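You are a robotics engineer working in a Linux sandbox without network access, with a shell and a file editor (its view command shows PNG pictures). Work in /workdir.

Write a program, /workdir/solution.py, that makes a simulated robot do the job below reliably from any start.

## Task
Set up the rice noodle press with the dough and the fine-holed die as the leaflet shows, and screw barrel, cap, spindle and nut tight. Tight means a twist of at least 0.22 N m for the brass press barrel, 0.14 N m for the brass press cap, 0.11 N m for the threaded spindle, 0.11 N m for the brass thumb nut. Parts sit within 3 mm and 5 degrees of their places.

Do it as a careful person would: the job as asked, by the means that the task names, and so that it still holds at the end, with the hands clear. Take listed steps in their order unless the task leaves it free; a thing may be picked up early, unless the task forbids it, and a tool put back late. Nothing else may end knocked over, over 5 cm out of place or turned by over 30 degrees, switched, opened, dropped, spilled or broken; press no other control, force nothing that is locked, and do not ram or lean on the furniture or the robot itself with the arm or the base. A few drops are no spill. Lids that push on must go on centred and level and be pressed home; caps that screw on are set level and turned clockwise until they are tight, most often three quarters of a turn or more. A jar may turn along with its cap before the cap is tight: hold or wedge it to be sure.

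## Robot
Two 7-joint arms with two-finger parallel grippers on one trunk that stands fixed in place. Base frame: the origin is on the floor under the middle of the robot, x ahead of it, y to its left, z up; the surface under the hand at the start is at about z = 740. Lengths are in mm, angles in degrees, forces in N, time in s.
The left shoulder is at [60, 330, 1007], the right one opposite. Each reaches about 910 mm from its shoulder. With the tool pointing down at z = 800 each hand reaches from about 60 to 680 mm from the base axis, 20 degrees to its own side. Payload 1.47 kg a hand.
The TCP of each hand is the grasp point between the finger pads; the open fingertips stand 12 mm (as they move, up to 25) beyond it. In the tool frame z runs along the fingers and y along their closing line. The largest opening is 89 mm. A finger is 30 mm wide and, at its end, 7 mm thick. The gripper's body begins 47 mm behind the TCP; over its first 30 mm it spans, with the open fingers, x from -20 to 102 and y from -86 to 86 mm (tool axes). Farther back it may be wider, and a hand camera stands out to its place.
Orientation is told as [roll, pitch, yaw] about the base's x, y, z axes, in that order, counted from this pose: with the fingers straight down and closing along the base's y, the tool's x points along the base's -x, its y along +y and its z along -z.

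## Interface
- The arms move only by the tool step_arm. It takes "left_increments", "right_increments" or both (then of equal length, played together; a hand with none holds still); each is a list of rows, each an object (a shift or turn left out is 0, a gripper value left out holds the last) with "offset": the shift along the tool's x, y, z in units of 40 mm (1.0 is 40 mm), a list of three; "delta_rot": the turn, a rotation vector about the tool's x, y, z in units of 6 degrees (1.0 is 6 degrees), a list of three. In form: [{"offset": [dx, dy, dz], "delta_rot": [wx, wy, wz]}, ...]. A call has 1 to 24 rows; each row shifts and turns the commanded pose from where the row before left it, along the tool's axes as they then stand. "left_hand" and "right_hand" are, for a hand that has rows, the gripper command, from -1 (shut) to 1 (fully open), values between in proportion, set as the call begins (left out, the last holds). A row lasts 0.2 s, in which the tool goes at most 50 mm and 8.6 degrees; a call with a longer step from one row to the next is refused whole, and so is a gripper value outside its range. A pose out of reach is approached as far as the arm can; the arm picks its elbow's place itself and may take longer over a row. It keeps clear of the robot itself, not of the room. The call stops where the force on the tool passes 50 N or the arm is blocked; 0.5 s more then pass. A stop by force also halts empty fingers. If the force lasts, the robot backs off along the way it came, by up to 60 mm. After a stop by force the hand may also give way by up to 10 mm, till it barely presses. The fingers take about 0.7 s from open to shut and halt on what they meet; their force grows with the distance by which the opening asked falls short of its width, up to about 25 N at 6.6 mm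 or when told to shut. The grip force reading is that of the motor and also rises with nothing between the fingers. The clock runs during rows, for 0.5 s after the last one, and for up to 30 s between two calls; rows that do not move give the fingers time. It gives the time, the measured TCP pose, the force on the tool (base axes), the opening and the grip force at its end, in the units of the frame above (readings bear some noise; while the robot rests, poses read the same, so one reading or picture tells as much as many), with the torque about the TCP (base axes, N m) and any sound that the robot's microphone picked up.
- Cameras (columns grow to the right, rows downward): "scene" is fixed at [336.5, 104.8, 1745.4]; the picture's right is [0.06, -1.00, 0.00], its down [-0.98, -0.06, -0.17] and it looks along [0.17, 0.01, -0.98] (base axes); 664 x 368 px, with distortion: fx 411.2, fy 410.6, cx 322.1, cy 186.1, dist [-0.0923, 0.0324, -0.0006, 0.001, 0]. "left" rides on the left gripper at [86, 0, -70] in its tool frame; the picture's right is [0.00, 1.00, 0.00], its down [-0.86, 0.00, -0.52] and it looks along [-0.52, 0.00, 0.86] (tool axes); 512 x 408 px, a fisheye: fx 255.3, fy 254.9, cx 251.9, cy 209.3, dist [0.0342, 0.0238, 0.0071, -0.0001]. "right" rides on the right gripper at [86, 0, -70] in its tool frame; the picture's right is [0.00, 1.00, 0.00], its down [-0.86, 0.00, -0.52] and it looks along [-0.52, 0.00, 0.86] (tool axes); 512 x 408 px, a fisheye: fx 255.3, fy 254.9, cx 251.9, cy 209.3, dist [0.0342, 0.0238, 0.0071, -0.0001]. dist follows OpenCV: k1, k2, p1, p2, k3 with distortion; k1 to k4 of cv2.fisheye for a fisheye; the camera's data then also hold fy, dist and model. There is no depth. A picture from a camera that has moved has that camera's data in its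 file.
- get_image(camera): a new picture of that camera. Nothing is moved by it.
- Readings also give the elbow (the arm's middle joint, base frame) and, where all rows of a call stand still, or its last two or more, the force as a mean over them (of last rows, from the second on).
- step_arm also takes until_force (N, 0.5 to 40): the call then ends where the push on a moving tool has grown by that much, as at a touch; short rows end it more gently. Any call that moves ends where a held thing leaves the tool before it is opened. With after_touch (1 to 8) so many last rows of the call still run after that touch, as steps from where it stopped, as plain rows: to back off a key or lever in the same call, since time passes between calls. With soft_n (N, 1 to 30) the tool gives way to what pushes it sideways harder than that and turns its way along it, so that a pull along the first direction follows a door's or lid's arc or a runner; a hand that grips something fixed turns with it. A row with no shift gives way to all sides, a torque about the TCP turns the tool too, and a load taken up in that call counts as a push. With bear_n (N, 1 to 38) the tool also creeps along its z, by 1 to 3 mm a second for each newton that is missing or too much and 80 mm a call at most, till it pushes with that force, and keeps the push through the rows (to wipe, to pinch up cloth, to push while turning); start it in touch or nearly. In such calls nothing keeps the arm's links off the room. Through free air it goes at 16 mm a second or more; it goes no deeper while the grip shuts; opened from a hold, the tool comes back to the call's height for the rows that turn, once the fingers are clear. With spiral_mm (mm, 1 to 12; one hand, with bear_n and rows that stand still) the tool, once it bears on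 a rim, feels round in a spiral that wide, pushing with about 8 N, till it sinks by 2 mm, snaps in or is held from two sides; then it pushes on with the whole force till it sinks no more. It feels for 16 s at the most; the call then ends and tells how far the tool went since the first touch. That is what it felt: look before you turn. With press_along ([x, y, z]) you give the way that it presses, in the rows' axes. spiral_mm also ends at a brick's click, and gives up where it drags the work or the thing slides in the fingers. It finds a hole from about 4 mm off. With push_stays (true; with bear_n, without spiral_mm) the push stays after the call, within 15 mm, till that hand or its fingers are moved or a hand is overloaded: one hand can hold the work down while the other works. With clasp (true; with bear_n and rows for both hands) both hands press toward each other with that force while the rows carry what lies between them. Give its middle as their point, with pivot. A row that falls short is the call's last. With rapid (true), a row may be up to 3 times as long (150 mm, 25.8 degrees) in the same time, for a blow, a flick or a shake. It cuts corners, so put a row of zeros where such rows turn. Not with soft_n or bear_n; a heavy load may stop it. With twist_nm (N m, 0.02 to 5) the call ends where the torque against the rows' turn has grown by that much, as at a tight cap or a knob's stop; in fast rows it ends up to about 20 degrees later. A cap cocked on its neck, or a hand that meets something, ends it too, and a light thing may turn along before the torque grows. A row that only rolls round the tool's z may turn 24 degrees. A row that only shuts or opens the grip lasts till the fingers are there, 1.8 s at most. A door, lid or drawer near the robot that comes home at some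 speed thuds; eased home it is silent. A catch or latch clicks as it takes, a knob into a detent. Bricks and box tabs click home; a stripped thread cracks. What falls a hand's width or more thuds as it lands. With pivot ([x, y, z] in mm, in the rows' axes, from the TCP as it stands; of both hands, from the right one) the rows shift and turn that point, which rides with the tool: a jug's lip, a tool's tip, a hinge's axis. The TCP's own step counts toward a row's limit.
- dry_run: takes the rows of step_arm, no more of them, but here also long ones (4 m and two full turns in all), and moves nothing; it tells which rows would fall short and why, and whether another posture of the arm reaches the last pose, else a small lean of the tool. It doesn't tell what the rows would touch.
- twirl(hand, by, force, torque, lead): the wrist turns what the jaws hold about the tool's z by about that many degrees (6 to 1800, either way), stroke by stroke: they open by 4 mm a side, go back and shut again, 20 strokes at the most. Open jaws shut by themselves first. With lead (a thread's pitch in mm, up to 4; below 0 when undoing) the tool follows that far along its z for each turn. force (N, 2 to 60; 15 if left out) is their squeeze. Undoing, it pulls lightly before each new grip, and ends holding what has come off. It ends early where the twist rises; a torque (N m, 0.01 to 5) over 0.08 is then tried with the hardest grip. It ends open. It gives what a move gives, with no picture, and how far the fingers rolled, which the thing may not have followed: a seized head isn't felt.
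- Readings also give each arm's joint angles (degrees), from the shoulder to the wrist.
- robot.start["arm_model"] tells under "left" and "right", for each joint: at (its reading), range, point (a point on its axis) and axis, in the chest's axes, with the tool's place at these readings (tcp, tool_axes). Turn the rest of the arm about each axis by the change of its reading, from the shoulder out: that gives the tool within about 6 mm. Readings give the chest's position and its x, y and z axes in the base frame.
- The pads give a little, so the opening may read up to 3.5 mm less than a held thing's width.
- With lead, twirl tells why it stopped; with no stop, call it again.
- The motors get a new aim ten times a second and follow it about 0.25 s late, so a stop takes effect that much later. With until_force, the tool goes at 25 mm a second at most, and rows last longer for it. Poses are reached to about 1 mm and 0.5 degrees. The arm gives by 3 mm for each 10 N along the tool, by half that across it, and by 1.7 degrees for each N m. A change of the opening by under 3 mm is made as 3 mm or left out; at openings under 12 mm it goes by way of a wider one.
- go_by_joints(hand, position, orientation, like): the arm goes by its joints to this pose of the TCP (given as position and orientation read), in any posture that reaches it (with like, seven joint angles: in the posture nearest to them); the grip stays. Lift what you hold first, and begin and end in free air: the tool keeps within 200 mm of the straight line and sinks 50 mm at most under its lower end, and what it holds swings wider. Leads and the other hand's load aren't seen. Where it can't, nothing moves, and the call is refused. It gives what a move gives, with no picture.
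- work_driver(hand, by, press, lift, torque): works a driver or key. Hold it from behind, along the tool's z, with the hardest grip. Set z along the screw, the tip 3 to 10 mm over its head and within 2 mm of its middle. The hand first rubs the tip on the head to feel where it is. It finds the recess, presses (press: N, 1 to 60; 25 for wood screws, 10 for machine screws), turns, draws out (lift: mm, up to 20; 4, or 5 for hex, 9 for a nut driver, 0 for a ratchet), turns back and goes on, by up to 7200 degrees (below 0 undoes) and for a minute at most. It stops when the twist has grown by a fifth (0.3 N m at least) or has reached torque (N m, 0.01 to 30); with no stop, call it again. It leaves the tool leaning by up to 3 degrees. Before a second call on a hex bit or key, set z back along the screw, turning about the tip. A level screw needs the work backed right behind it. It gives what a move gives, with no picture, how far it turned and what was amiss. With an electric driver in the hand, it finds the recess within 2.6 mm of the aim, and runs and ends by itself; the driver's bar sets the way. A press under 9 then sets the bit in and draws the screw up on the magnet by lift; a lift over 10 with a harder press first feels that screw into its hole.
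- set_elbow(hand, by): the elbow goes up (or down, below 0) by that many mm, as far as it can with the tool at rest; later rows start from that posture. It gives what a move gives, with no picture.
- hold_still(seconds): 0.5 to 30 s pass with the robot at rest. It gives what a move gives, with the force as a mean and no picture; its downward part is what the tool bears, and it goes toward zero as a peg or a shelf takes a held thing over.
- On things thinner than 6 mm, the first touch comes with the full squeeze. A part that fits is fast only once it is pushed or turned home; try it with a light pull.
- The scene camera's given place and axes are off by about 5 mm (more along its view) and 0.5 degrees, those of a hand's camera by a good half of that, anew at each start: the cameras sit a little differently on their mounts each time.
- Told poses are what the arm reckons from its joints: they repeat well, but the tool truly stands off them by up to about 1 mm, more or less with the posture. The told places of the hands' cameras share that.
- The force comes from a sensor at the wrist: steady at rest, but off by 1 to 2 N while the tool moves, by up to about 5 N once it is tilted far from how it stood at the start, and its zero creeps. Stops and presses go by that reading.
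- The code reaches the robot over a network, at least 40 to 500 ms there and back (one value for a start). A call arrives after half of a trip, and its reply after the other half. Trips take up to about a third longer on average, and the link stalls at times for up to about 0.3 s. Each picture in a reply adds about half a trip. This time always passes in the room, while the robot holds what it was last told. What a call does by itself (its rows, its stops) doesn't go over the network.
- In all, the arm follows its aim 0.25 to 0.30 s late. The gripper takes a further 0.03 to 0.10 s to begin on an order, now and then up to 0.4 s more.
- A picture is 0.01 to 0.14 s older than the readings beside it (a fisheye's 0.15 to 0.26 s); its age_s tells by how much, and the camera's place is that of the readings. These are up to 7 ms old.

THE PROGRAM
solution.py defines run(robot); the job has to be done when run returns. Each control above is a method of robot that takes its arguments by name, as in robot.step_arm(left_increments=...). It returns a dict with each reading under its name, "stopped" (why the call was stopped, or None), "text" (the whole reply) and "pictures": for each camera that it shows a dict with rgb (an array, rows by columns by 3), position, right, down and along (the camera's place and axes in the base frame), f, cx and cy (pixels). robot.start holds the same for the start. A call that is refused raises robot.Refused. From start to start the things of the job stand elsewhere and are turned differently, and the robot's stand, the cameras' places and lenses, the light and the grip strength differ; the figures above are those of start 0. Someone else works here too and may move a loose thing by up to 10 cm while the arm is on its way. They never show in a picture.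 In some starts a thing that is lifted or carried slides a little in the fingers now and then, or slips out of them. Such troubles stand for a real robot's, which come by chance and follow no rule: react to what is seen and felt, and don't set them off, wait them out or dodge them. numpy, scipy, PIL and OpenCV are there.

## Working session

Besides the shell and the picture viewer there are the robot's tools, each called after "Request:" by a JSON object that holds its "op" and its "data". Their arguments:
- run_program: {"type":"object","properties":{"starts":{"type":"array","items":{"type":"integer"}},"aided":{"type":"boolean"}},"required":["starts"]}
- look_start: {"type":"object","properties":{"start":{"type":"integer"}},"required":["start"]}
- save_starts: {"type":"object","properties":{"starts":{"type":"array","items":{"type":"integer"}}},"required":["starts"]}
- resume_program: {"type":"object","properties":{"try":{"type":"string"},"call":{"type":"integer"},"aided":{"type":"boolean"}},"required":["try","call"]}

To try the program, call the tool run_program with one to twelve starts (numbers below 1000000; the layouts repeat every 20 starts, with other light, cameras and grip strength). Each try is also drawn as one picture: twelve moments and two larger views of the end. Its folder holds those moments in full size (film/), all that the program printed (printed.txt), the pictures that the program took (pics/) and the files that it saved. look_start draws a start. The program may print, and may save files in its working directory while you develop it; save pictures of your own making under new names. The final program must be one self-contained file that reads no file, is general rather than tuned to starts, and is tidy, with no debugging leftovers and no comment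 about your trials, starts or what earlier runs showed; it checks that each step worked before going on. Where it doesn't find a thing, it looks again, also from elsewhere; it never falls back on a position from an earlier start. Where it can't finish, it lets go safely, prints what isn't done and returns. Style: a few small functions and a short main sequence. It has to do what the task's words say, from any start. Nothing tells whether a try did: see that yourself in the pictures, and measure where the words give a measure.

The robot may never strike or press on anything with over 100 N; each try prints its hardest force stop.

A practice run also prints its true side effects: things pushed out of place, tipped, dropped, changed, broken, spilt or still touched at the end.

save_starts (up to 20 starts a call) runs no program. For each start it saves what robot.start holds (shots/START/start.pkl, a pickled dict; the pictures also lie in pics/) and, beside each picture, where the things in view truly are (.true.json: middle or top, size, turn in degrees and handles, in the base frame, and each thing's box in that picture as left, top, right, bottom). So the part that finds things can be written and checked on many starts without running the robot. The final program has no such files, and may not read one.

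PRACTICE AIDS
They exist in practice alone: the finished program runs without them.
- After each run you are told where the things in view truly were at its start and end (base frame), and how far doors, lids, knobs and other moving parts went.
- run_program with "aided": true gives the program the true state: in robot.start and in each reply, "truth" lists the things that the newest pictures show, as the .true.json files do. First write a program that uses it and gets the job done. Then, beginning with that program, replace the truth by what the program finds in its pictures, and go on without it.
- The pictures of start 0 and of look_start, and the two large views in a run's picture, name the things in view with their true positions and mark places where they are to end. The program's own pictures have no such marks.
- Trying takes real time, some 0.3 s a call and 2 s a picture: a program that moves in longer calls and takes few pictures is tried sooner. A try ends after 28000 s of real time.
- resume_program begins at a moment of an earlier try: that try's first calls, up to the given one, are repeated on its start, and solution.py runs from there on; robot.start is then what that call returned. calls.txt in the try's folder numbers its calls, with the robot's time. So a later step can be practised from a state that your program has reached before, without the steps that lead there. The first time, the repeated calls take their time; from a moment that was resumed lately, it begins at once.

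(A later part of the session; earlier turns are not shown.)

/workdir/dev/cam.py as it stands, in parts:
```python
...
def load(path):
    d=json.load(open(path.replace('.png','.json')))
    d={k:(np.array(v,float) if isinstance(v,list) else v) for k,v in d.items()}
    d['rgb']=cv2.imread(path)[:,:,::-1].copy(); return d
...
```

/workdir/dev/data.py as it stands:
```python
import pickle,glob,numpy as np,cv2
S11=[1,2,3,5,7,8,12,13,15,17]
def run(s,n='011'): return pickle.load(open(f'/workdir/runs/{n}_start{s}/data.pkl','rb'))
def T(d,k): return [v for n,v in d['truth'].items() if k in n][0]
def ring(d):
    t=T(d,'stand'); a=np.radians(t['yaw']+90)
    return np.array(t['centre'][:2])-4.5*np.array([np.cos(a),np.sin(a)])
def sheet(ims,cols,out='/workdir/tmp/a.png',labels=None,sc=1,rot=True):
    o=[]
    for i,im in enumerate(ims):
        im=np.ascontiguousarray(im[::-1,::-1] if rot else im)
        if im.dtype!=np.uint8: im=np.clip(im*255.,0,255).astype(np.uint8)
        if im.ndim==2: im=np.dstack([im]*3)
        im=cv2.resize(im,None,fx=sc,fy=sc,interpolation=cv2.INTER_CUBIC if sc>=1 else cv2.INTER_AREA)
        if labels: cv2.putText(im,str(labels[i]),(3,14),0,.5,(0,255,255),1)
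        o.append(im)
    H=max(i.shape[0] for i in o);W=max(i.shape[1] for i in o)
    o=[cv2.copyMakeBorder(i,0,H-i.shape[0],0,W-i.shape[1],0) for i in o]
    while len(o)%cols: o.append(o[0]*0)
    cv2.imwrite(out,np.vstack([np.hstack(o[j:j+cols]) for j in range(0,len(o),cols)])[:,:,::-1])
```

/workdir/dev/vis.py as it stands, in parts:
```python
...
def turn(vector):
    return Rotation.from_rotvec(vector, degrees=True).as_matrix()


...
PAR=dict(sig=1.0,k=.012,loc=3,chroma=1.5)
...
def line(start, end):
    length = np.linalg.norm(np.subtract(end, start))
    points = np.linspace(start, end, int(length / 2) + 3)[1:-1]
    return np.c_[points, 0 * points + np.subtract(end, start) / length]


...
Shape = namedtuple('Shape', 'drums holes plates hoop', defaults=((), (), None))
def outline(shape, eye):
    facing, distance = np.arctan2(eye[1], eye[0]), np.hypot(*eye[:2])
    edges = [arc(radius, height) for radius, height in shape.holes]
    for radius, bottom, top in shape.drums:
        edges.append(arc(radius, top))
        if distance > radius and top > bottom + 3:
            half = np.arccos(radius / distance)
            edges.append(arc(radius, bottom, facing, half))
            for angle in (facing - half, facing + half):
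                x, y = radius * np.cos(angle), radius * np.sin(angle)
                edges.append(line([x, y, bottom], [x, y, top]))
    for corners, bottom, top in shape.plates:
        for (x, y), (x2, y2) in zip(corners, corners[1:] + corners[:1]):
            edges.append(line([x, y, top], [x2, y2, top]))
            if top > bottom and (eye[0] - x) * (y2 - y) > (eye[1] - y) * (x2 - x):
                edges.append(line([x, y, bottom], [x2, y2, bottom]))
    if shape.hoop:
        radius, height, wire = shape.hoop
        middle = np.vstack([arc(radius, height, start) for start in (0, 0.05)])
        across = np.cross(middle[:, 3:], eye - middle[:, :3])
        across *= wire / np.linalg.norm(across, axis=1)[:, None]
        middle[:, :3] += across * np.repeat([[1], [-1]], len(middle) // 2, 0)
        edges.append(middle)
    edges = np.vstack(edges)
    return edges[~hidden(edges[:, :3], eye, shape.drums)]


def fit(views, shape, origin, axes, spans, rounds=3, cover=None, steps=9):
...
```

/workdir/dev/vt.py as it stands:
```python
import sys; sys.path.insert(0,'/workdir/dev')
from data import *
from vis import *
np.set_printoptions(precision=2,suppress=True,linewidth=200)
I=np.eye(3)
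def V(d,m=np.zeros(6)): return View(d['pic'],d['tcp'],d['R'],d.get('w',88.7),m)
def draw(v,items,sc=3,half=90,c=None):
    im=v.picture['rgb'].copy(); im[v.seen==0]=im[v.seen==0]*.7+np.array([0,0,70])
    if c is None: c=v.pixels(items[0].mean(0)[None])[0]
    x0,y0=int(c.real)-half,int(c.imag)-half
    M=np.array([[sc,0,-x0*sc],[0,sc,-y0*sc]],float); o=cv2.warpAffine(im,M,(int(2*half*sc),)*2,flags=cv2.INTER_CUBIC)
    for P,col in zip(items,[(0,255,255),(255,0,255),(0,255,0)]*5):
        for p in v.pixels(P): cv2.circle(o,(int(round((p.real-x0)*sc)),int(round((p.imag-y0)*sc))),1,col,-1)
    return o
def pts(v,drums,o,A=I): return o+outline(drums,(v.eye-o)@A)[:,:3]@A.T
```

View /workdir/tmp/a.png

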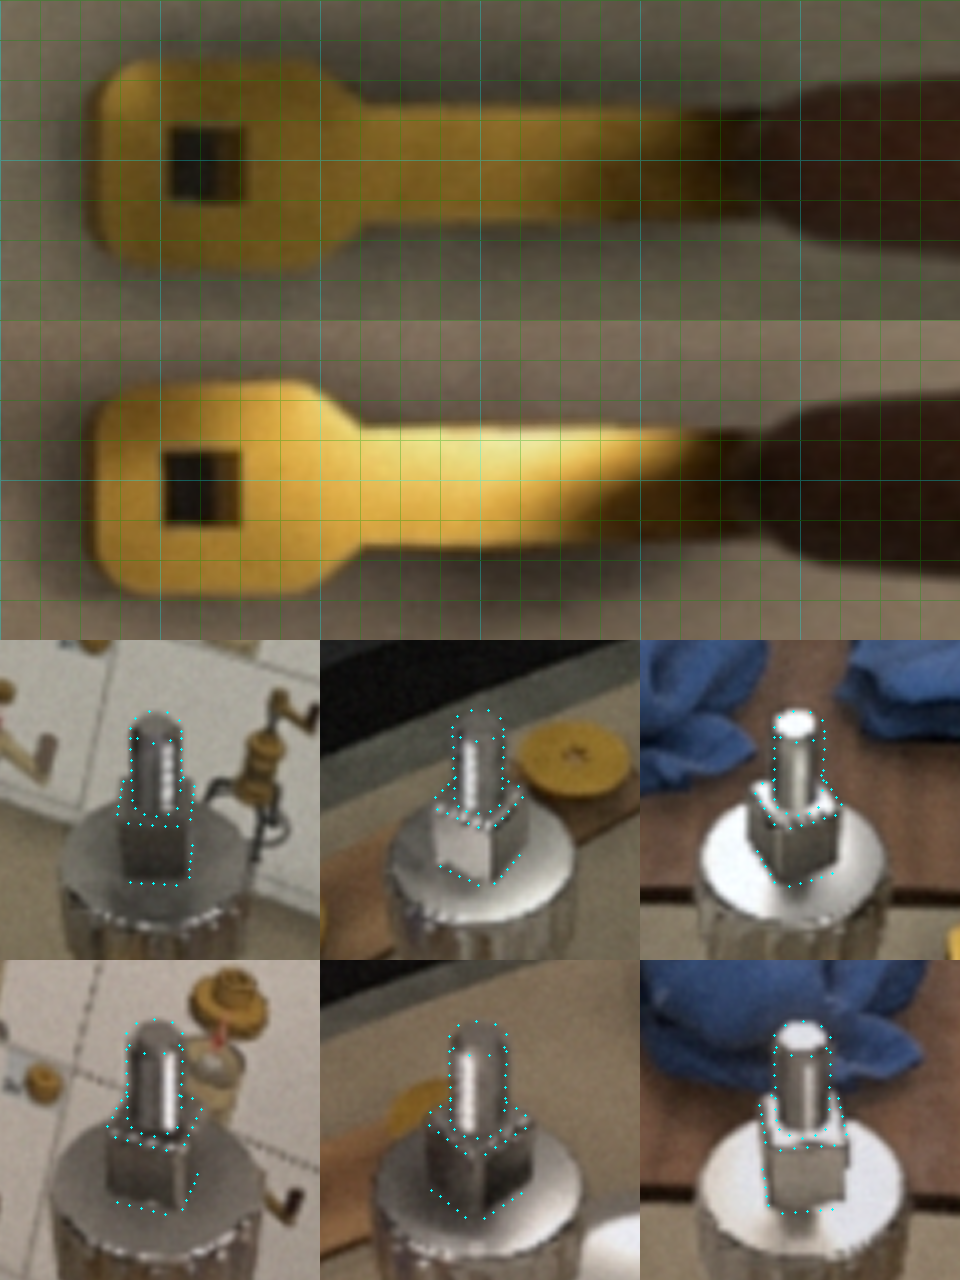

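```bash
cd /workdir && python3 - <<'E'
s=open('dev/vis.py').read()
s=s.replace("zip(corners, corners[1:] + corners[:1])","zip(corners, corners[1:])")
s=s.replace("""                edges.append(line([x, y, bottom], [x2, y2, bottom]))
""","""                face = [x, y, top], [x, y, bottom], [x2, y2, bottom], [x2, y2, top]
                edges += map(line, face, face[1:])
""")
s=s.replace("int(length / 2) + 3","int(length / 3) + 6")
open('dev/vis.py','w').write(s)
E
cat > tmp/t6.py <<'E'
import sys; sys.path.insert(0,'/workdir/dev')
from vt import *
import pickle,vis
M=pickle.load(open('tmp/mounts6.pkl','rb'))
R={s:run(s) for s in S11}
sq=lambda a:[(a,-a),(a,a),(-a,a),(-a,-a),(a,-a)]
for sig,k,loc in((1,.012,3),(.7,.012,3),(.7,.03,3),(.5,.02,3),(.7,.02,5)):
  vis.PAR.update(sig=sig,k=k,loc=loc)
  for a in (4.25,4.4):
    out=[]
    for (s,h),m in M.items():
        ds=[d for d in R[s] if d['hand']==h and d['tag']=='square']
        if not ds: continue
        vs=[V(d,m) for d in ds]; t=T(ds[0],'spindle')
        SP=Shape([(12,62,76),(2.8,86,97)]); SQ=SP._replace(plates=[(sq(a),76,85.6)])
        e=[]
        o0=np.r_[t['centre'][:2],907.6]
        for v in vs:
            o,A,sc=fit([v],SQ,fit([v],SP,o0,I,[2,2,0,0,0,0])[0],I,[.4,.4,0,0,0,45],4); v.eye=v.eye-(o-o0); e.append((np.degrees(np.arctan2(A[1,0],A[0,0]))-t['yaw']+45)%90-45)
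        _,A,sc2=fit(vs,SQ,o0,I,[0,0,0,0,0,45],4); out.append(e+[(np.degrees(np.arctan2(A[1,0],A[0,0]))-t['yaw']+45)%90-45])
    out=np.array(out); print(sig,k,loc,a,out[:,3],'single',np.sqrt((out[:,:3]**2).mean()).round(1),abs(out[:,:3]).max().round(1))
E
time python3 tmp/t6.py
```

```text
1 0.012 3 4.25 [-4.5   0.67  5.17 -9.83 -4.   -3.92  4.25 -1.92] single 5.5 15.2
1 0.012 3 4.4 [ -4.08  -0.17   6.   -10.25  -3.58  -3.92  -2.    -2.75] single 6.6 16.5
0.7 0.012 3 4.25 [-4.08  0.67  5.17 -4.42 -4.   -3.92  3.83 -2.75] single 5.7 14.4
0.7 0.012 3 4.4 [-4.08 -0.17  6.42 -3.58 -4.   -4.75  3.83 -3.17] single 6.2 16.5
0.7 0.03 3 4.25 [-4.08  0.67  5.58 -4.83 -4.   -3.92  3.83 -2.75] single 5.8 15.2
0.7 0.03 3 4.4 [-4.08 -0.17  6.   -3.58 -3.58 -3.92  3.83 -3.17] single 6.3 16.5
0.5 0.02 3 4.25 [-4.08 -0.17  6.   -4.42 -3.58 -3.92  3.   -2.75] single 5.6 15.2
0.5 0.02 3 4.4 [-4.5  -0.17  6.42 -4.42 -3.17 -4.75  3.83 -2.75] single 5.3 11.0
0.7 0.02 5 4.25 [-4.08 -0.17  5.58 -4.   -4.   -3.92  3.83 -1.5 ] single 5.4 15.2
0.7 0.02 5 4.4 [-4.08 -0.58  6.   -3.58 -2.75 -3.5   4.25 -3.17] single 6.3 16.5
real	0m20.984s
user	0m19.475s
sys	0m1.483s
```

```bash
cd /workdir && cat > tmp/t6.py <<'E'
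import sys; sys.path.insert(0,'/workdir/dev')
from vt import *
import pickle,vis
M=pickle.load(open('tmp/mounts6.pkl','rb'))
R={s:run(s) for s in S11}
sq=lambda a:[(a,-a),(a,a),(-a,a),(-a,-a),(a,-a)]
vis.PAR.update(sig=.7,k=.02); a=4.3
ims=[]
for (s,h),m in M.items():
    ds=[d for d in R[s] if d['hand']==h and d['tag']=='square']
    if not ds: continue
    vs=[V(d,m) for d in ds]; t=T(ds[0],'spindle')
    SP=Shape([(12,62,76),(2.8,86,97)]); SQ=SP._replace(plates=[(sq(a),76,85.6)])
    e=[];oo=[]
    o0=np.r_[t['centre'][:2],907.6]
    for v in vs:
        o,A,sc=fit([v],SQ,fit([v],SP,o0,I,[2,2,0,0,0,0])[0],I,[.4,.4,0,0,0,45],4); e.append((np.degrees(np.arctan2(A[1,0],A[0,0]))-t['yaw']+45)%90-45); oo.append(o[:2]-o0[:2])
        if s in(3,5,7,8): ims.append(draw(v,[pts(v,SQ._replace(drums=SP.drums[1:]),o,turn([0,0,t['yaw']]))],4,33))
    print(s,np.array(e),[T(d,'spindle')['yaw'] for d in ds],np.ravel(oo),[(T(d,'crank')['yaw'],T(d,'spindle')['yaw']) for d in R[s] if d['tag'] in('done crank','end')])
sheet(ims,6)
E
time python3 tmp/t6.py
```

```text
1 [-1.17 -4.5  -4.5 ] [27.0, 27.0, 27.0] [ 0.02  0.13 -0.34  0.51  0.46 -1.1 ] [(117.0, 27.0), (115.0, 27.0)]
2 [-6.83  4.83 -2.25] [11.0, 11.0, 11.0] [-0.54 -0.04 -0.78  0.5  -0.53 -0.3 ] [(-79.0, 11.0), (-78.0, 19.0)]
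3 [9.33 6.   4.75] [-101.0, -101.0, -101.0] [ 0.11 -0.58 -0.41 -0.41 -0.23 -1.23] [(169.0, -101.0), (167.0, -101.0)]
5 [-15.25  -2.75  -5.25] [104.0, 104.0, 104.0] [0.49 0.41 0.41 0.17 0.32 0.44] [(105.0, 104.0), (115.0, 117.0)]
7 [ 5.17 -4.   -3.17] [4.0, 4.0, 4.0] [ 0.13  1.51 -2.53  2.3  -1.1  -0.88] [(-86.0, 4.0), (-86.0, 6.0)]
8 [-4.75  4.83 -3.5 ] [16.0, 16.0, 16.0] [ 0.76 -0.89  0.8  -0.97  0.81 -1.31] [(-75.0, 16.0), (-32.0, 60.0)]
13 [-5.33  2.58  4.67] [92.0, 92.0, 92.0] [-0.19 -0.98  0.27 -0.73  0.15 -0.99] [(92.0, 92.0), (93.0, 94.0)]
15 [ 3.92 -1.92 11.  ] [-26.0, -26.0, -26.0] [0.92 1.3  1.57 0.89 0.97 0.72] [(-116.0, -26.0), (-113.0, -22.0)]
real	0m3.296s
user	0m2.901s
sys	0m0.539s
```

View /workdir/tmp/a.png

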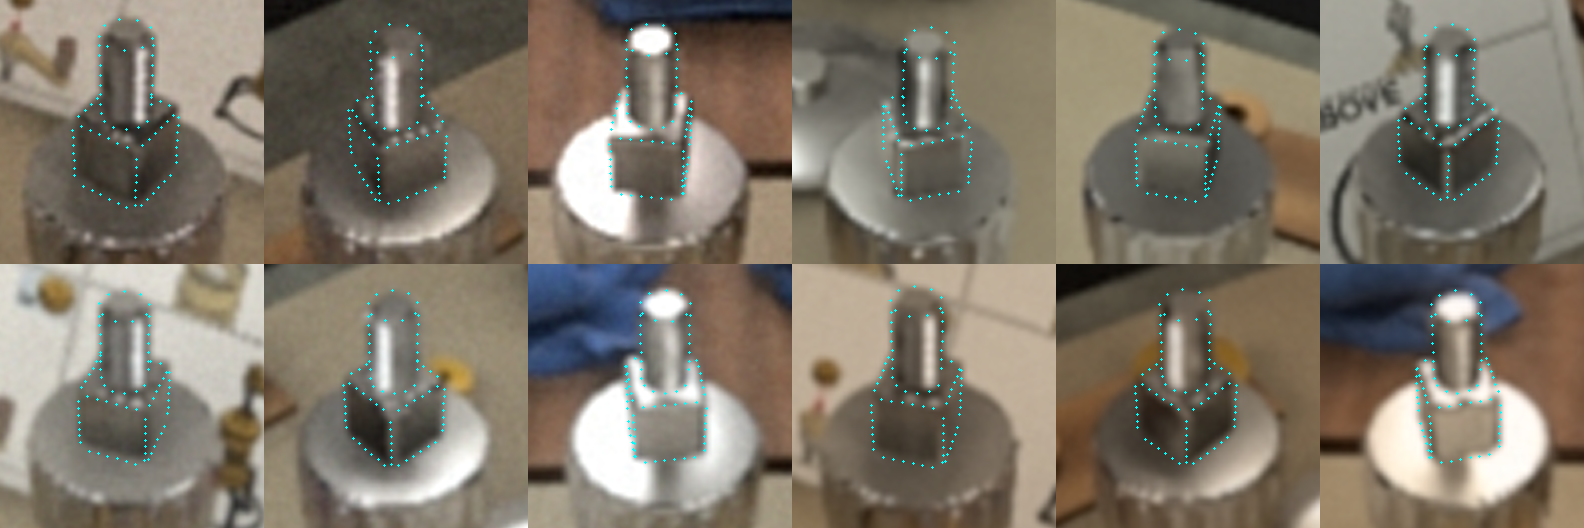

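```bash
cd /workdir && python3 -c "
import sys; sys.path.insert(0,'dev')
from data import *
for s in S11:
    D=run(s)
    for d in D:
        if d['tag'] in('set crank','after crank','set nut','end'): print(s,d['tag'],d['tcp'][2],[(k,T(d,k)['tilt'],T(d,k)['foot_top_z']) for k in('crank','nut','spindle')])
st=pickle.load(open('shots/0/start.pkl','rb'))
for j in st['arm_model']['left']['joints'] if 'joints' in st['arm_model']['left'] else st['arm_model']['left'].items(): print(j)
print(st.keys())
"; grep -A12 "touch nut" runs/011_start13/printed.txt | cut -c1-220
```

```text
1 set crank 1018.9 [('crank', 0, [992.0, 1043.0]), ('nut', 0, [740.0, 755.0]), ('spindle', 0, [908.0, 1005.0])]
1 after crank 1037.9 [('crank', 12, [970.0, 1039.0]), ('nut', 0, [740.0, 755.0]), ('spindle', 0, [908.0, 1005.0])]
1 set nut 1031.7 [('crank', 12, [970.0, 1039.0]), ('nut', 1, [1004.0, 1019.0]), ('spindle', 0, [908.0, 1005.0])]
1 end 1073.1 [('crank', 6, [977.0, 1037.0]), ('nut', 0, [997.0, 1012.0]), ('spindle', 0, [908.0, 1005.0])]
2 set crank 1009.9 [('crank', 0, [984.0, 1035.0]), ('nut', 0, [740.0, 755.0]), ('spindle', 0, [908.0, 1005.0])]
2 after crank 1038.0 [('crank', 12, [970.0, 1039.0]), ('nut', 0, [740.0, 755.0]), ('spindle', 0, [908.0, 1005.0])]
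2 set nut 1027.9 [('crank', 12, [970.0, 1039.0]), ('nut', 0, [1001.0, 1016.0]), ('spindle', 0, [908.0, 1005.0])]
2 end 1074.7 [('crank', 1, [983.0, 1035.0]), ('nut', 0, [997.0, 1012.0]), ('spindle', 0, [908.0, 1005.0])]
3 set crank 1010.3 [('crank', 0, [984.0, 1035.0]), ('nut', 0, [740.0, 755.0]), ('spindle', 0, [908.0, 1005.0])]
3 after crank 1037.9 [('crank', 12, [970.0, 1039.0]), ('nut', 0, [740.0, 755.0]), ('spindle', 0, [908.0, 1005.0])]
3 set nut 1030.6 [('crank', 12, [970.0, 1039.0]), ('nut', 0, [1004.0, 1019.0]), ('spindle', 0, [908.0, 1005.0])]
3 end 1074.8 [('crank', 6, [977.0, 1037.0]), ('nut', 0, [997.0, 1012.0]), ('spindle', 0, [908.0, 1005.0])]
5 set crank 1010.5 [('crank', 1, [984.0, 1035.0]), ('nut', 0, [740.0, 755.0]), ('spindle', 0, [908.0, 1005.0])]
5 after crank 1037.9 [('crank', 12, [970.0, 1039.0]), ('nut', 0, [740.0, 755.0]), ('spindle', 0, [908.0, 1005.0])]
5 set nut 1028.3 [('crank', 12, [970.0, 1039.0]), ('nut', 0, [1001.0, 1016.0]), ('spindle', 0, [908.0, 1005.0])]
5 end 1074.4 [('crank', 7, [976.0, 1038.0]), ('nut', 0, [998.0, 1013.0]), ('spindle', 0, [909.0, 1005.0])]
7 set crank 1010.1 [('crank', 0, [984.0, 1035.0]), ('nut', 0, [740.0, 755.0]), ('spindle', 0, [908.0, 1005.0])]
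7 after crank 1037.7 [('crank', 12, [970.0, 1039.0]), ('nut', 0, [740.0, 755.0]), ('spindle', 0, [908.0, 1005.0])]
7 set nut 1028.1 [('crank', 12, [970.0, 1039.0]), ('nut', 0, [1001.0, 1016.0]), ('spindle', 0, [908.0, 1005.0])]
7 end 1075.1 [('crank', 6, [978.0, 1037.0]), ('nut', 0, [997.0, 1012.0]), ('spindle', 0, [908.0, 1005.0])]
8 set crank 1009.9 [('crank', 1, [984.0, 1035.0]), ('nut', 0, [740.0, 755.0]), ('spindle', 0, [908.0, 1005.0])]
8 after crank 1038.0 [('crank', 11, [971.0, 1039.0]), ('nut', 0, [740.0, 755.0]), ('spindle', 0, [908.0, 1005.0])]
8 set nut 1028.8 [('crank', 11, [970.0, 1039.0]), ('nut', 0, [1001.0, 1016.0]), ('spindle', 0, [908.0, 1005.0])]
8 end 1074.7 [('crank', 6, [977.0, 1038.0]), ('nut', 0, [998.0, 1013.0]), ('spindle', 0, [909.0, 1006.0])]
13 set crank 1010.5 [('crank', 0, [984.0, 1035.0]), ('nut', 0, [740.0, 755.0]), ('spindle', 0, [908.0, 1005.0])]
13 after crank 1037.8 [('crank', 12, [970.0, 1039.0]), ('nut', 0, [740.0, 755.0]), ('spindle', 0, [908.0, 1005.0])]
13 set nut 1028.0 [('crank', 12, [970.0, 1039.0]), ('nut', 0, [1001.0, 1016.0]), ('spindle', 0, [908.0, 1005.0])]
13 end 1073.7 [('crank', 7, [975.0, 1038.0]), ('nut', 0, [997.0, 1012.0]), ('spindle', 0, [908.0, 1005.0])]
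15 set crank 1010.8 [('crank', 0, [984.0, 1035.0]), ('nut', 0, [740.0, 755.0]), ('spindle', 0, [908.0, 1005.0])]
15 after crank 1038.5 [('crank', 12, [970.0, 1039.0]), ('nut', 0, [740.0, 755.0]), ('spindle', 0, [908.0, 1005.0])]
15 set nut 1028.7 [('crank', 12, [970.0, 1039.0]), ('nut', 0, [1001.0, 1016.0]), ('spindle', 0, [908.0, 1005.0])]
15 end 1074.6 [('crank', 7, [976.0, 1038.0]), ('nut', 0, [997.0, 1012.0]), ('spindle', 0, [908.0, 1005.0])]
('at', [83.86, -41.08, -45.82, 118.54, -28.24, 92.33, -135.19])
('range', [[-175.0, 175.0], [-116.0, 118.0], [-175.0, 175.0], [-3.0, 181.0], [-175.0, 175.0], [-95.0, 178.0], [-175.0, 175.0]])
('point', [[60.0, 330.0, 0.0], [60.0, 330.0, 0.0], [39.4, 521.4, 220.8], [79.8, 498.1, 244.9], [346.4, 285.0, 327.6], [346.4, 285.0, 327.6], [400.6, 231.5, 230.7]])
('axis', [[0.0, 0.0, -1.0], [0.9943, 0.1069, 0.0], [0.0703, -0.6534, -0.7537], [0.6352, 0.6119, -0.4713], [-0.7093, 0.7037, -0.0422], [0.7043, 0.7099, 0.0017], [-0.0023, -0.0001, 1.0]])
('slides', [False, False, False, False, False, False, False])
('tcp', [400.9, 231.5, 80.9])
('tool_axes', [[-1.0, -0.0007, -0.0023], [-0.0007, 1.0, 0.0001], [0.0023, 0.0001, -1.0]])
dict_keys(['stopped', 'text', 'time', 'left_position', 'left_orientation', 'left_contact_force', 'left_ft_torque', 'left_grip_width', 'left_gripper_force', 'left_joint angles', 'left_elbow', 'right_position', 'right_orientation', 'right_contact_force', 'right_ft_torque', 'right_grip_width', 'right_gripper_force', 'right_joint angles', 'right_elbow', 'chest position', 'chest axes', 'pictures', 'arm_model'])
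touch nut t 434.5 left [540.1, -82.0, 1028.0] [0.1, 0.1, -73.0] F [0.2, 0.2, 0.2] T [-0.09, 0.04, 0.01] w 24.9 gf 26.2 j7 147.2 stop stopped in row 5 (left hand): the force on the tool changed by as much 
stroke 297 t 438.5 left [540.9, -81.0, 1027.3] [-0.2, -0.2, -10.1] F [0.4, -0.5, 3.0] T [0.0, 0.08, 0.02] w 24.9 gf 26.2 j7 -137.7 stop None 
stroke 584 t 448.6 left [540.4, -81.3, 1025.6] [0.0, -0.4, -9.7] F [2.5, 1.8, 3.8] T [0.0, 0.03, 0.02] w 24.4 gf 26.2 j7 -138.0 stop None 
stroke 872 t 460.6 left [541.1, -81.4, 1024.5] [0.0, -0.2, -8.9] F [2.8, 1.8, 3.2] T [-0.02, -0.06, 0.02] w 24.9 gf 26.0 j7 -137.8 stop None 
stroke 1020 t 471.0 left [539.8, -80.7, 1023.7] [-0.1, 0.1, 130.9] F [-1.2, 2.6, 3.7] T [-0.05, 0.06, 0.03] w 24.9 gf 25.7 j7 -4.4 stop None 
  tighten nut 1176 [0.02, 0.03, 0.01, 0.02, 0.02, 0.01, 0.02, 0.02, 0.02, 0.03, 0.02, 0.02, 0.01]
 t 484.4 left [540.8, -81.6, 1023.0] [-0.1, -0.5, -25.0] F [1.2, 1.6, 8.3] T [0.03, -0.01, 0.01] w 24.9 gf 25.7 j7 -153.3 stop None 
  tighten nut 1368 [0.02, 0.02, 0.02, 0.02, 0.02, -0.01, 0.03, 0.03, 0.03, 0.02, 0.03, 0.03, 0.03, 0.03, 0.12, 0.14, 0.17, 0.2]
 t 514.0 left [540.5, -80.7, 1020.5] [-0.1, 0.3, 87.0] F [-0.7, 3.2, 7.3] T [0.08, -0.01, 0.2] w 24.1 gf 25.7 j7 -46.7 stop None 
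   TRUE three-legged press stand [545.0, -81.0, 787.0] yaw -85.0 tilt 0 [740.0, 834.0]
   TRUE brass thumb nut [540.0, -81.0, 1005.0] yaw 131.0 tilt 0 [997.0, 1012.0]
```

```bash
cd /workdir && grep -A11 "touch barrel" runs/011_start8/printed.txt | cut -c1-200; python3 -c "
import sys; sys.path.insert(0,'dev')
from data import *
for s in S11:
    D=run(s)
    print(s,[(d['tag'][-6:],T(d,'stand')['yaw'],T(d,'barrel')['yaw'],T(d,'cap')['yaw']) for d in D if d['tag'] in('above barrel','after barrel','above cap','after cap','after spindle','end')])
"; grep -E "TRUE (brass thumb|press crank)|^stroke" runs/008_start0/printed.txt | cut -c1-130 | tail -22
```

```text
touch barrel t 86.2 left [550.4, 29.7, 901.0] [-0.1, -0.2, -32.2] F [0.3, -0.5, -2.3] T [0.12, -0.1, -0.05] w 51.1 gf 20.6 j7 144.0 stop stopped in row 5 (left hand): the force on the tool changed by 
stroke 294 t 90.0 left [550.4, 29.2, 899.1] [-0.1, -0.1, 34.0] F [0.5, -0.9, 0.1] T [0.1, 0.03, 0.02] w 51.1 gf 20.9 j7 -124.6 stop None 
stroke 573 t 101.2 left [550.0, 29.4, 896.8] [-0.2, 0.3, 29.5] F [-1.9, -0.1, 3.3] T [0.08, 0.02, 0.03] w 51.1 gf 19.8 j7 -125.9 stop None 
stroke 853 t 113.7 left [550.5, 29.3, 895.8] [0.0, -0.1, 25.1] F [-1.8, 0.5, 2.7] T [0.15, -0.02, 0.02] w 52.1 gf 21.0 j7 -127.2 stop None 
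stroke 1020 t 124.0 left [550.8, 29.3, 894.4] [0.0, 0.2, 135.0] F [-1.0, -1.2, 3.3] T [0.03, 0.05, 0.02] w 51.5 gf 21.0 j7 -21.9 stop None 
  tighten barrel 1160 [-0.02, 0.03, 0.02, 0.02, 0.03, 0.23, 0.2, 0.06, 0.34, 0.21, 0.09, 0.27, 0.2, 0.06, 0.24, 0.18, 0.06]
 t 143.1 left [551.5, 28.9, 878.3] [0.0, -0.1, -4.9] F [1.5, -1.3, 4.2] T [0.12, -0.01, 0.06] w 51.5 gf 20.4 j7 -153.1 stop None 
  tighten barrel 1280 [0.19, 0.08, 0.26, 0.15, 0.07, 0.23, 0.16, 0.08, 0.22, 0.09, 0.24, 0.17, 0.06, 0.24, 0.08, 0.42]
 t 170.5 left [551.1, 30.0, 873.3] [0.0, 0.1, 179.2] F [-0.1, -0.8, 6.4] T [0.63, 0.35, 0.42] w 52.1 gf 21.4 j7 21.3 stop None 
   TRUE three-legged press stand [555.0, 30.0, 787.0] yaw -91.0 tilt 0 [740.0, 834.0]
   TRUE brass press barrel [551.0, 30.0, 868.0] yaw -58.0 tilt 0 [823.0, 913.0]
   TRUE brass press barrel [551.0, 30.0, 868.0] yaw -58.0 tilt 0 [823.0, 913.0]
1 [('barrel', -90.0, 104.0, 15.0), ('barrel', -90.0, 92.0, 15.0), ('ve cap', -90.0, 92.0, -112.0), ('er cap', -90.0, 92.0, -110.0), ('pindle', -90.0, 92.0, -110.0), ('end', -90.0, 92.0, -110.0)]
2 [('barrel', -88.0, -105.0, 74.0), ('barrel', -88.0, -116.0, 74.0), ('ve cap', -88.0, -116.0, 7.0), ('er cap', -88.0, -116.0, 11.0), ('pindle', -88.0, -116.0, 11.0), ('end', -88.0, -116.0, 11.0)]
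3 [('barrel', -83.0, -65.0, 152.0), ('barrel', -83.0, -76.0, 152.0), ('ve cap', -83.0, -76.0, 35.0), ('er cap', -83.0, -76.0, 43.0), ('pindle', -84.0, -76.0, 42.0), ('end', -84.0, -76.0, 42.0)]
5 [('barrel', -83.0, -100.0, -72.0), ('barrel', -83.0, -109.0, -72.0), ('ve cap', -83.0, -109.0, -168.0), ('er cap', -83.0, -109.0, -163.0), ('pindle', -83.0, -109.0, -163.0), ('end', -83.0, -109.0, -163.0)]
7 [('barrel', -90.0, 157.0, 120.0), ('barrel', -90.0, 146.0, 120.0), ('ve cap', -90.0, 146.0, 4.0), ('er cap', -90.0, 146.0, 11.0), ('pindle', -90.0, 146.0, 11.0), ('end', -90.0, 146.0, 11.0)]
8 [('barrel', -86.0, -40.0, 105.0), ('barrel', -91.0, -58.0, 105.0), ('ve cap', -91.0, -58.0, 28.0), ('er cap', -91.0, -58.0, 31.0), ('pindle', -91.0, -59.0, 31.0), ('end', -91.0, -59.0, 31.0)]
12 [('barrel', -91.0, -110.0, 96.0)]
13 [('barrel', -85.0, 56.0, -127.0), ('barrel', -85.0, 45.0, -127.0), ('ve cap', -85.0, 45.0, 143.0), ('er cap', -85.0, 45.0, 143.0), ('pindle', -85.0, 45.0, 143.0), ('end', -85.0, 45.0, 143.0)]
15 [('barrel', -86.0, 128.0, 73.0), ('barrel', -86.0, 117.0, 73.0), ('ve cap', -86.0, 117.0, -32.0), ('er cap', -86.0, 117.0, -25.0), ('pindle', -86.0, 117.0, -26.0), ('end', -86.0, 117.0, -26.0)]
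17 [('barrel', 5.0, -9.0, -19.0), ('barrel', 5.0, -20.0, -19.0), ('ve cap', 10.0, -15.0, -23.0)]
stroke 241 t 198.9 left [621.2, 89.0, 892.7] [-0.1, -0.1, 29.3] F [0.1, -0.1, 0.2] T [-0.28, -0.27, -0.13] w 51.7 gf 24.2 j7 -95.1
stroke 242 t 219.6 left [620.7, 88.3, 893.6] [0.0, 0.1, -77.9] F [0.7, 0.4, 0.0] T [-0.02, -0.04, -0.45] w 51.7 gf 25.0 j7 146.4 s
stroke 306 t 336.6 left [620.0, 91.1, 929.3] [0.0, -0.3, -30.0] F [3.3, -1.1, 1.0] T [0.06, -0.05, 0.02] w 59.7 gf 25.0 j7 -152.9 
stroke 605 t 347.7 left [619.0, 91.5, 926.4] [0.0, -0.1, -26.4] F [-0.1, 1.1, 2.9] T [0.02, -0.01, 0.01] w 60.4 gf 24.3 j7 -149.6 
stroke 903 t 357.6 left [619.8, 91.0, 922.3] [0.1, -0.2, -25.5] F [-0.8, 1.6, 4.7] T [0.02, 0.02, 0.03] w 60.4 gf 24.8 j7 -148.8 s
stroke 1059 t 366.6 left [619.9, 91.5, 918.1] [-0.3, 0.1, 118.1] F [-1.0, 1.7, 0.1] T [0.09, -0.12, -0.1] w 60.4 gf 24.8 j7 -8.2 s
stroke 295 t 411.4 left [610.8, 97.5, 998.3] [-0.1, 0.0, -21.7] F [0.7, -2.9, 0.0] T [0.03, -0.01, 0.02] w 23.6 gf 24.9 j7 -146.8 
stroke 588 t 422.4 left [610.3, 97.6, 993.1] [0.0, 0.0, -21.6] F [-3.0, 0.1, 3.2] T [0.05, 0.01, 0.03] w 23.1 gf 24.8 j7 -146.5 st
stroke 881 t 432.5 left [610.5, 97.6, 986.6] [-0.1, 0.0, -21.6] F [-0.7, -1.0, 3.6] T [0.02, 0.01, 0.01] w 23.1 gf 25.1 j7 -146.3 
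stroke 1014 t 440.5 left [611.0, 97.4, 982.3] [0.0, 0.2, 142.3] F [-1.8, 0.3, 1.5] T [0.08, -0.1, -0.09] w 23.1 gf 25.1 j7 12.9 st
stroke 1014 t 456.9 left [610.7, 97.2, 982.4] [0.2, -0.4, -71.5] F [-0.6, 0.4, 1.0] T [-0.09, -0.1, -0.14] w 23.6 gf 25.1 j7 150.8
```

```bash
cd /workdir && ls runs/011_start13/film runs/005_start0/film | head -30; python3 -c "
import cv2,glob,numpy as np
f=sorted(glob.glob('runs/011_start13/film/*.png')); print(cv2.imread(f[0]).shape)
f=[f[3],f[6],f[10]]+sorted(glob.glob('runs/011_start13/pics/*scene.png'))[2:5]
ims=[cv2.resize(cv2.imread(x),(664,368)) for x in f]
cv2.imwrite('tmp/a.png',np.vstack([np.hstack(ims[:3]),np.hstack(ims[3:])]))
"
```

```text
runs/005_start0/film:
00_0s.png
01_5s.png
02_17s.png
03_23s.png
04_30s.png
05_38s.png
06_49s.png
07_55s.png
08_61s.png
09_67s.png
10_80s.png
11_85s.png

runs/011_start13/film:
00_0s.png
01_22s.png
02_51s.png
03_72s.png
04_111s.png
05_136s.png
06_188s.png
07_236s.png
08_318s.png
09_378s.png
10_489s.png
11_519s.png
(400, 640, 3)
```

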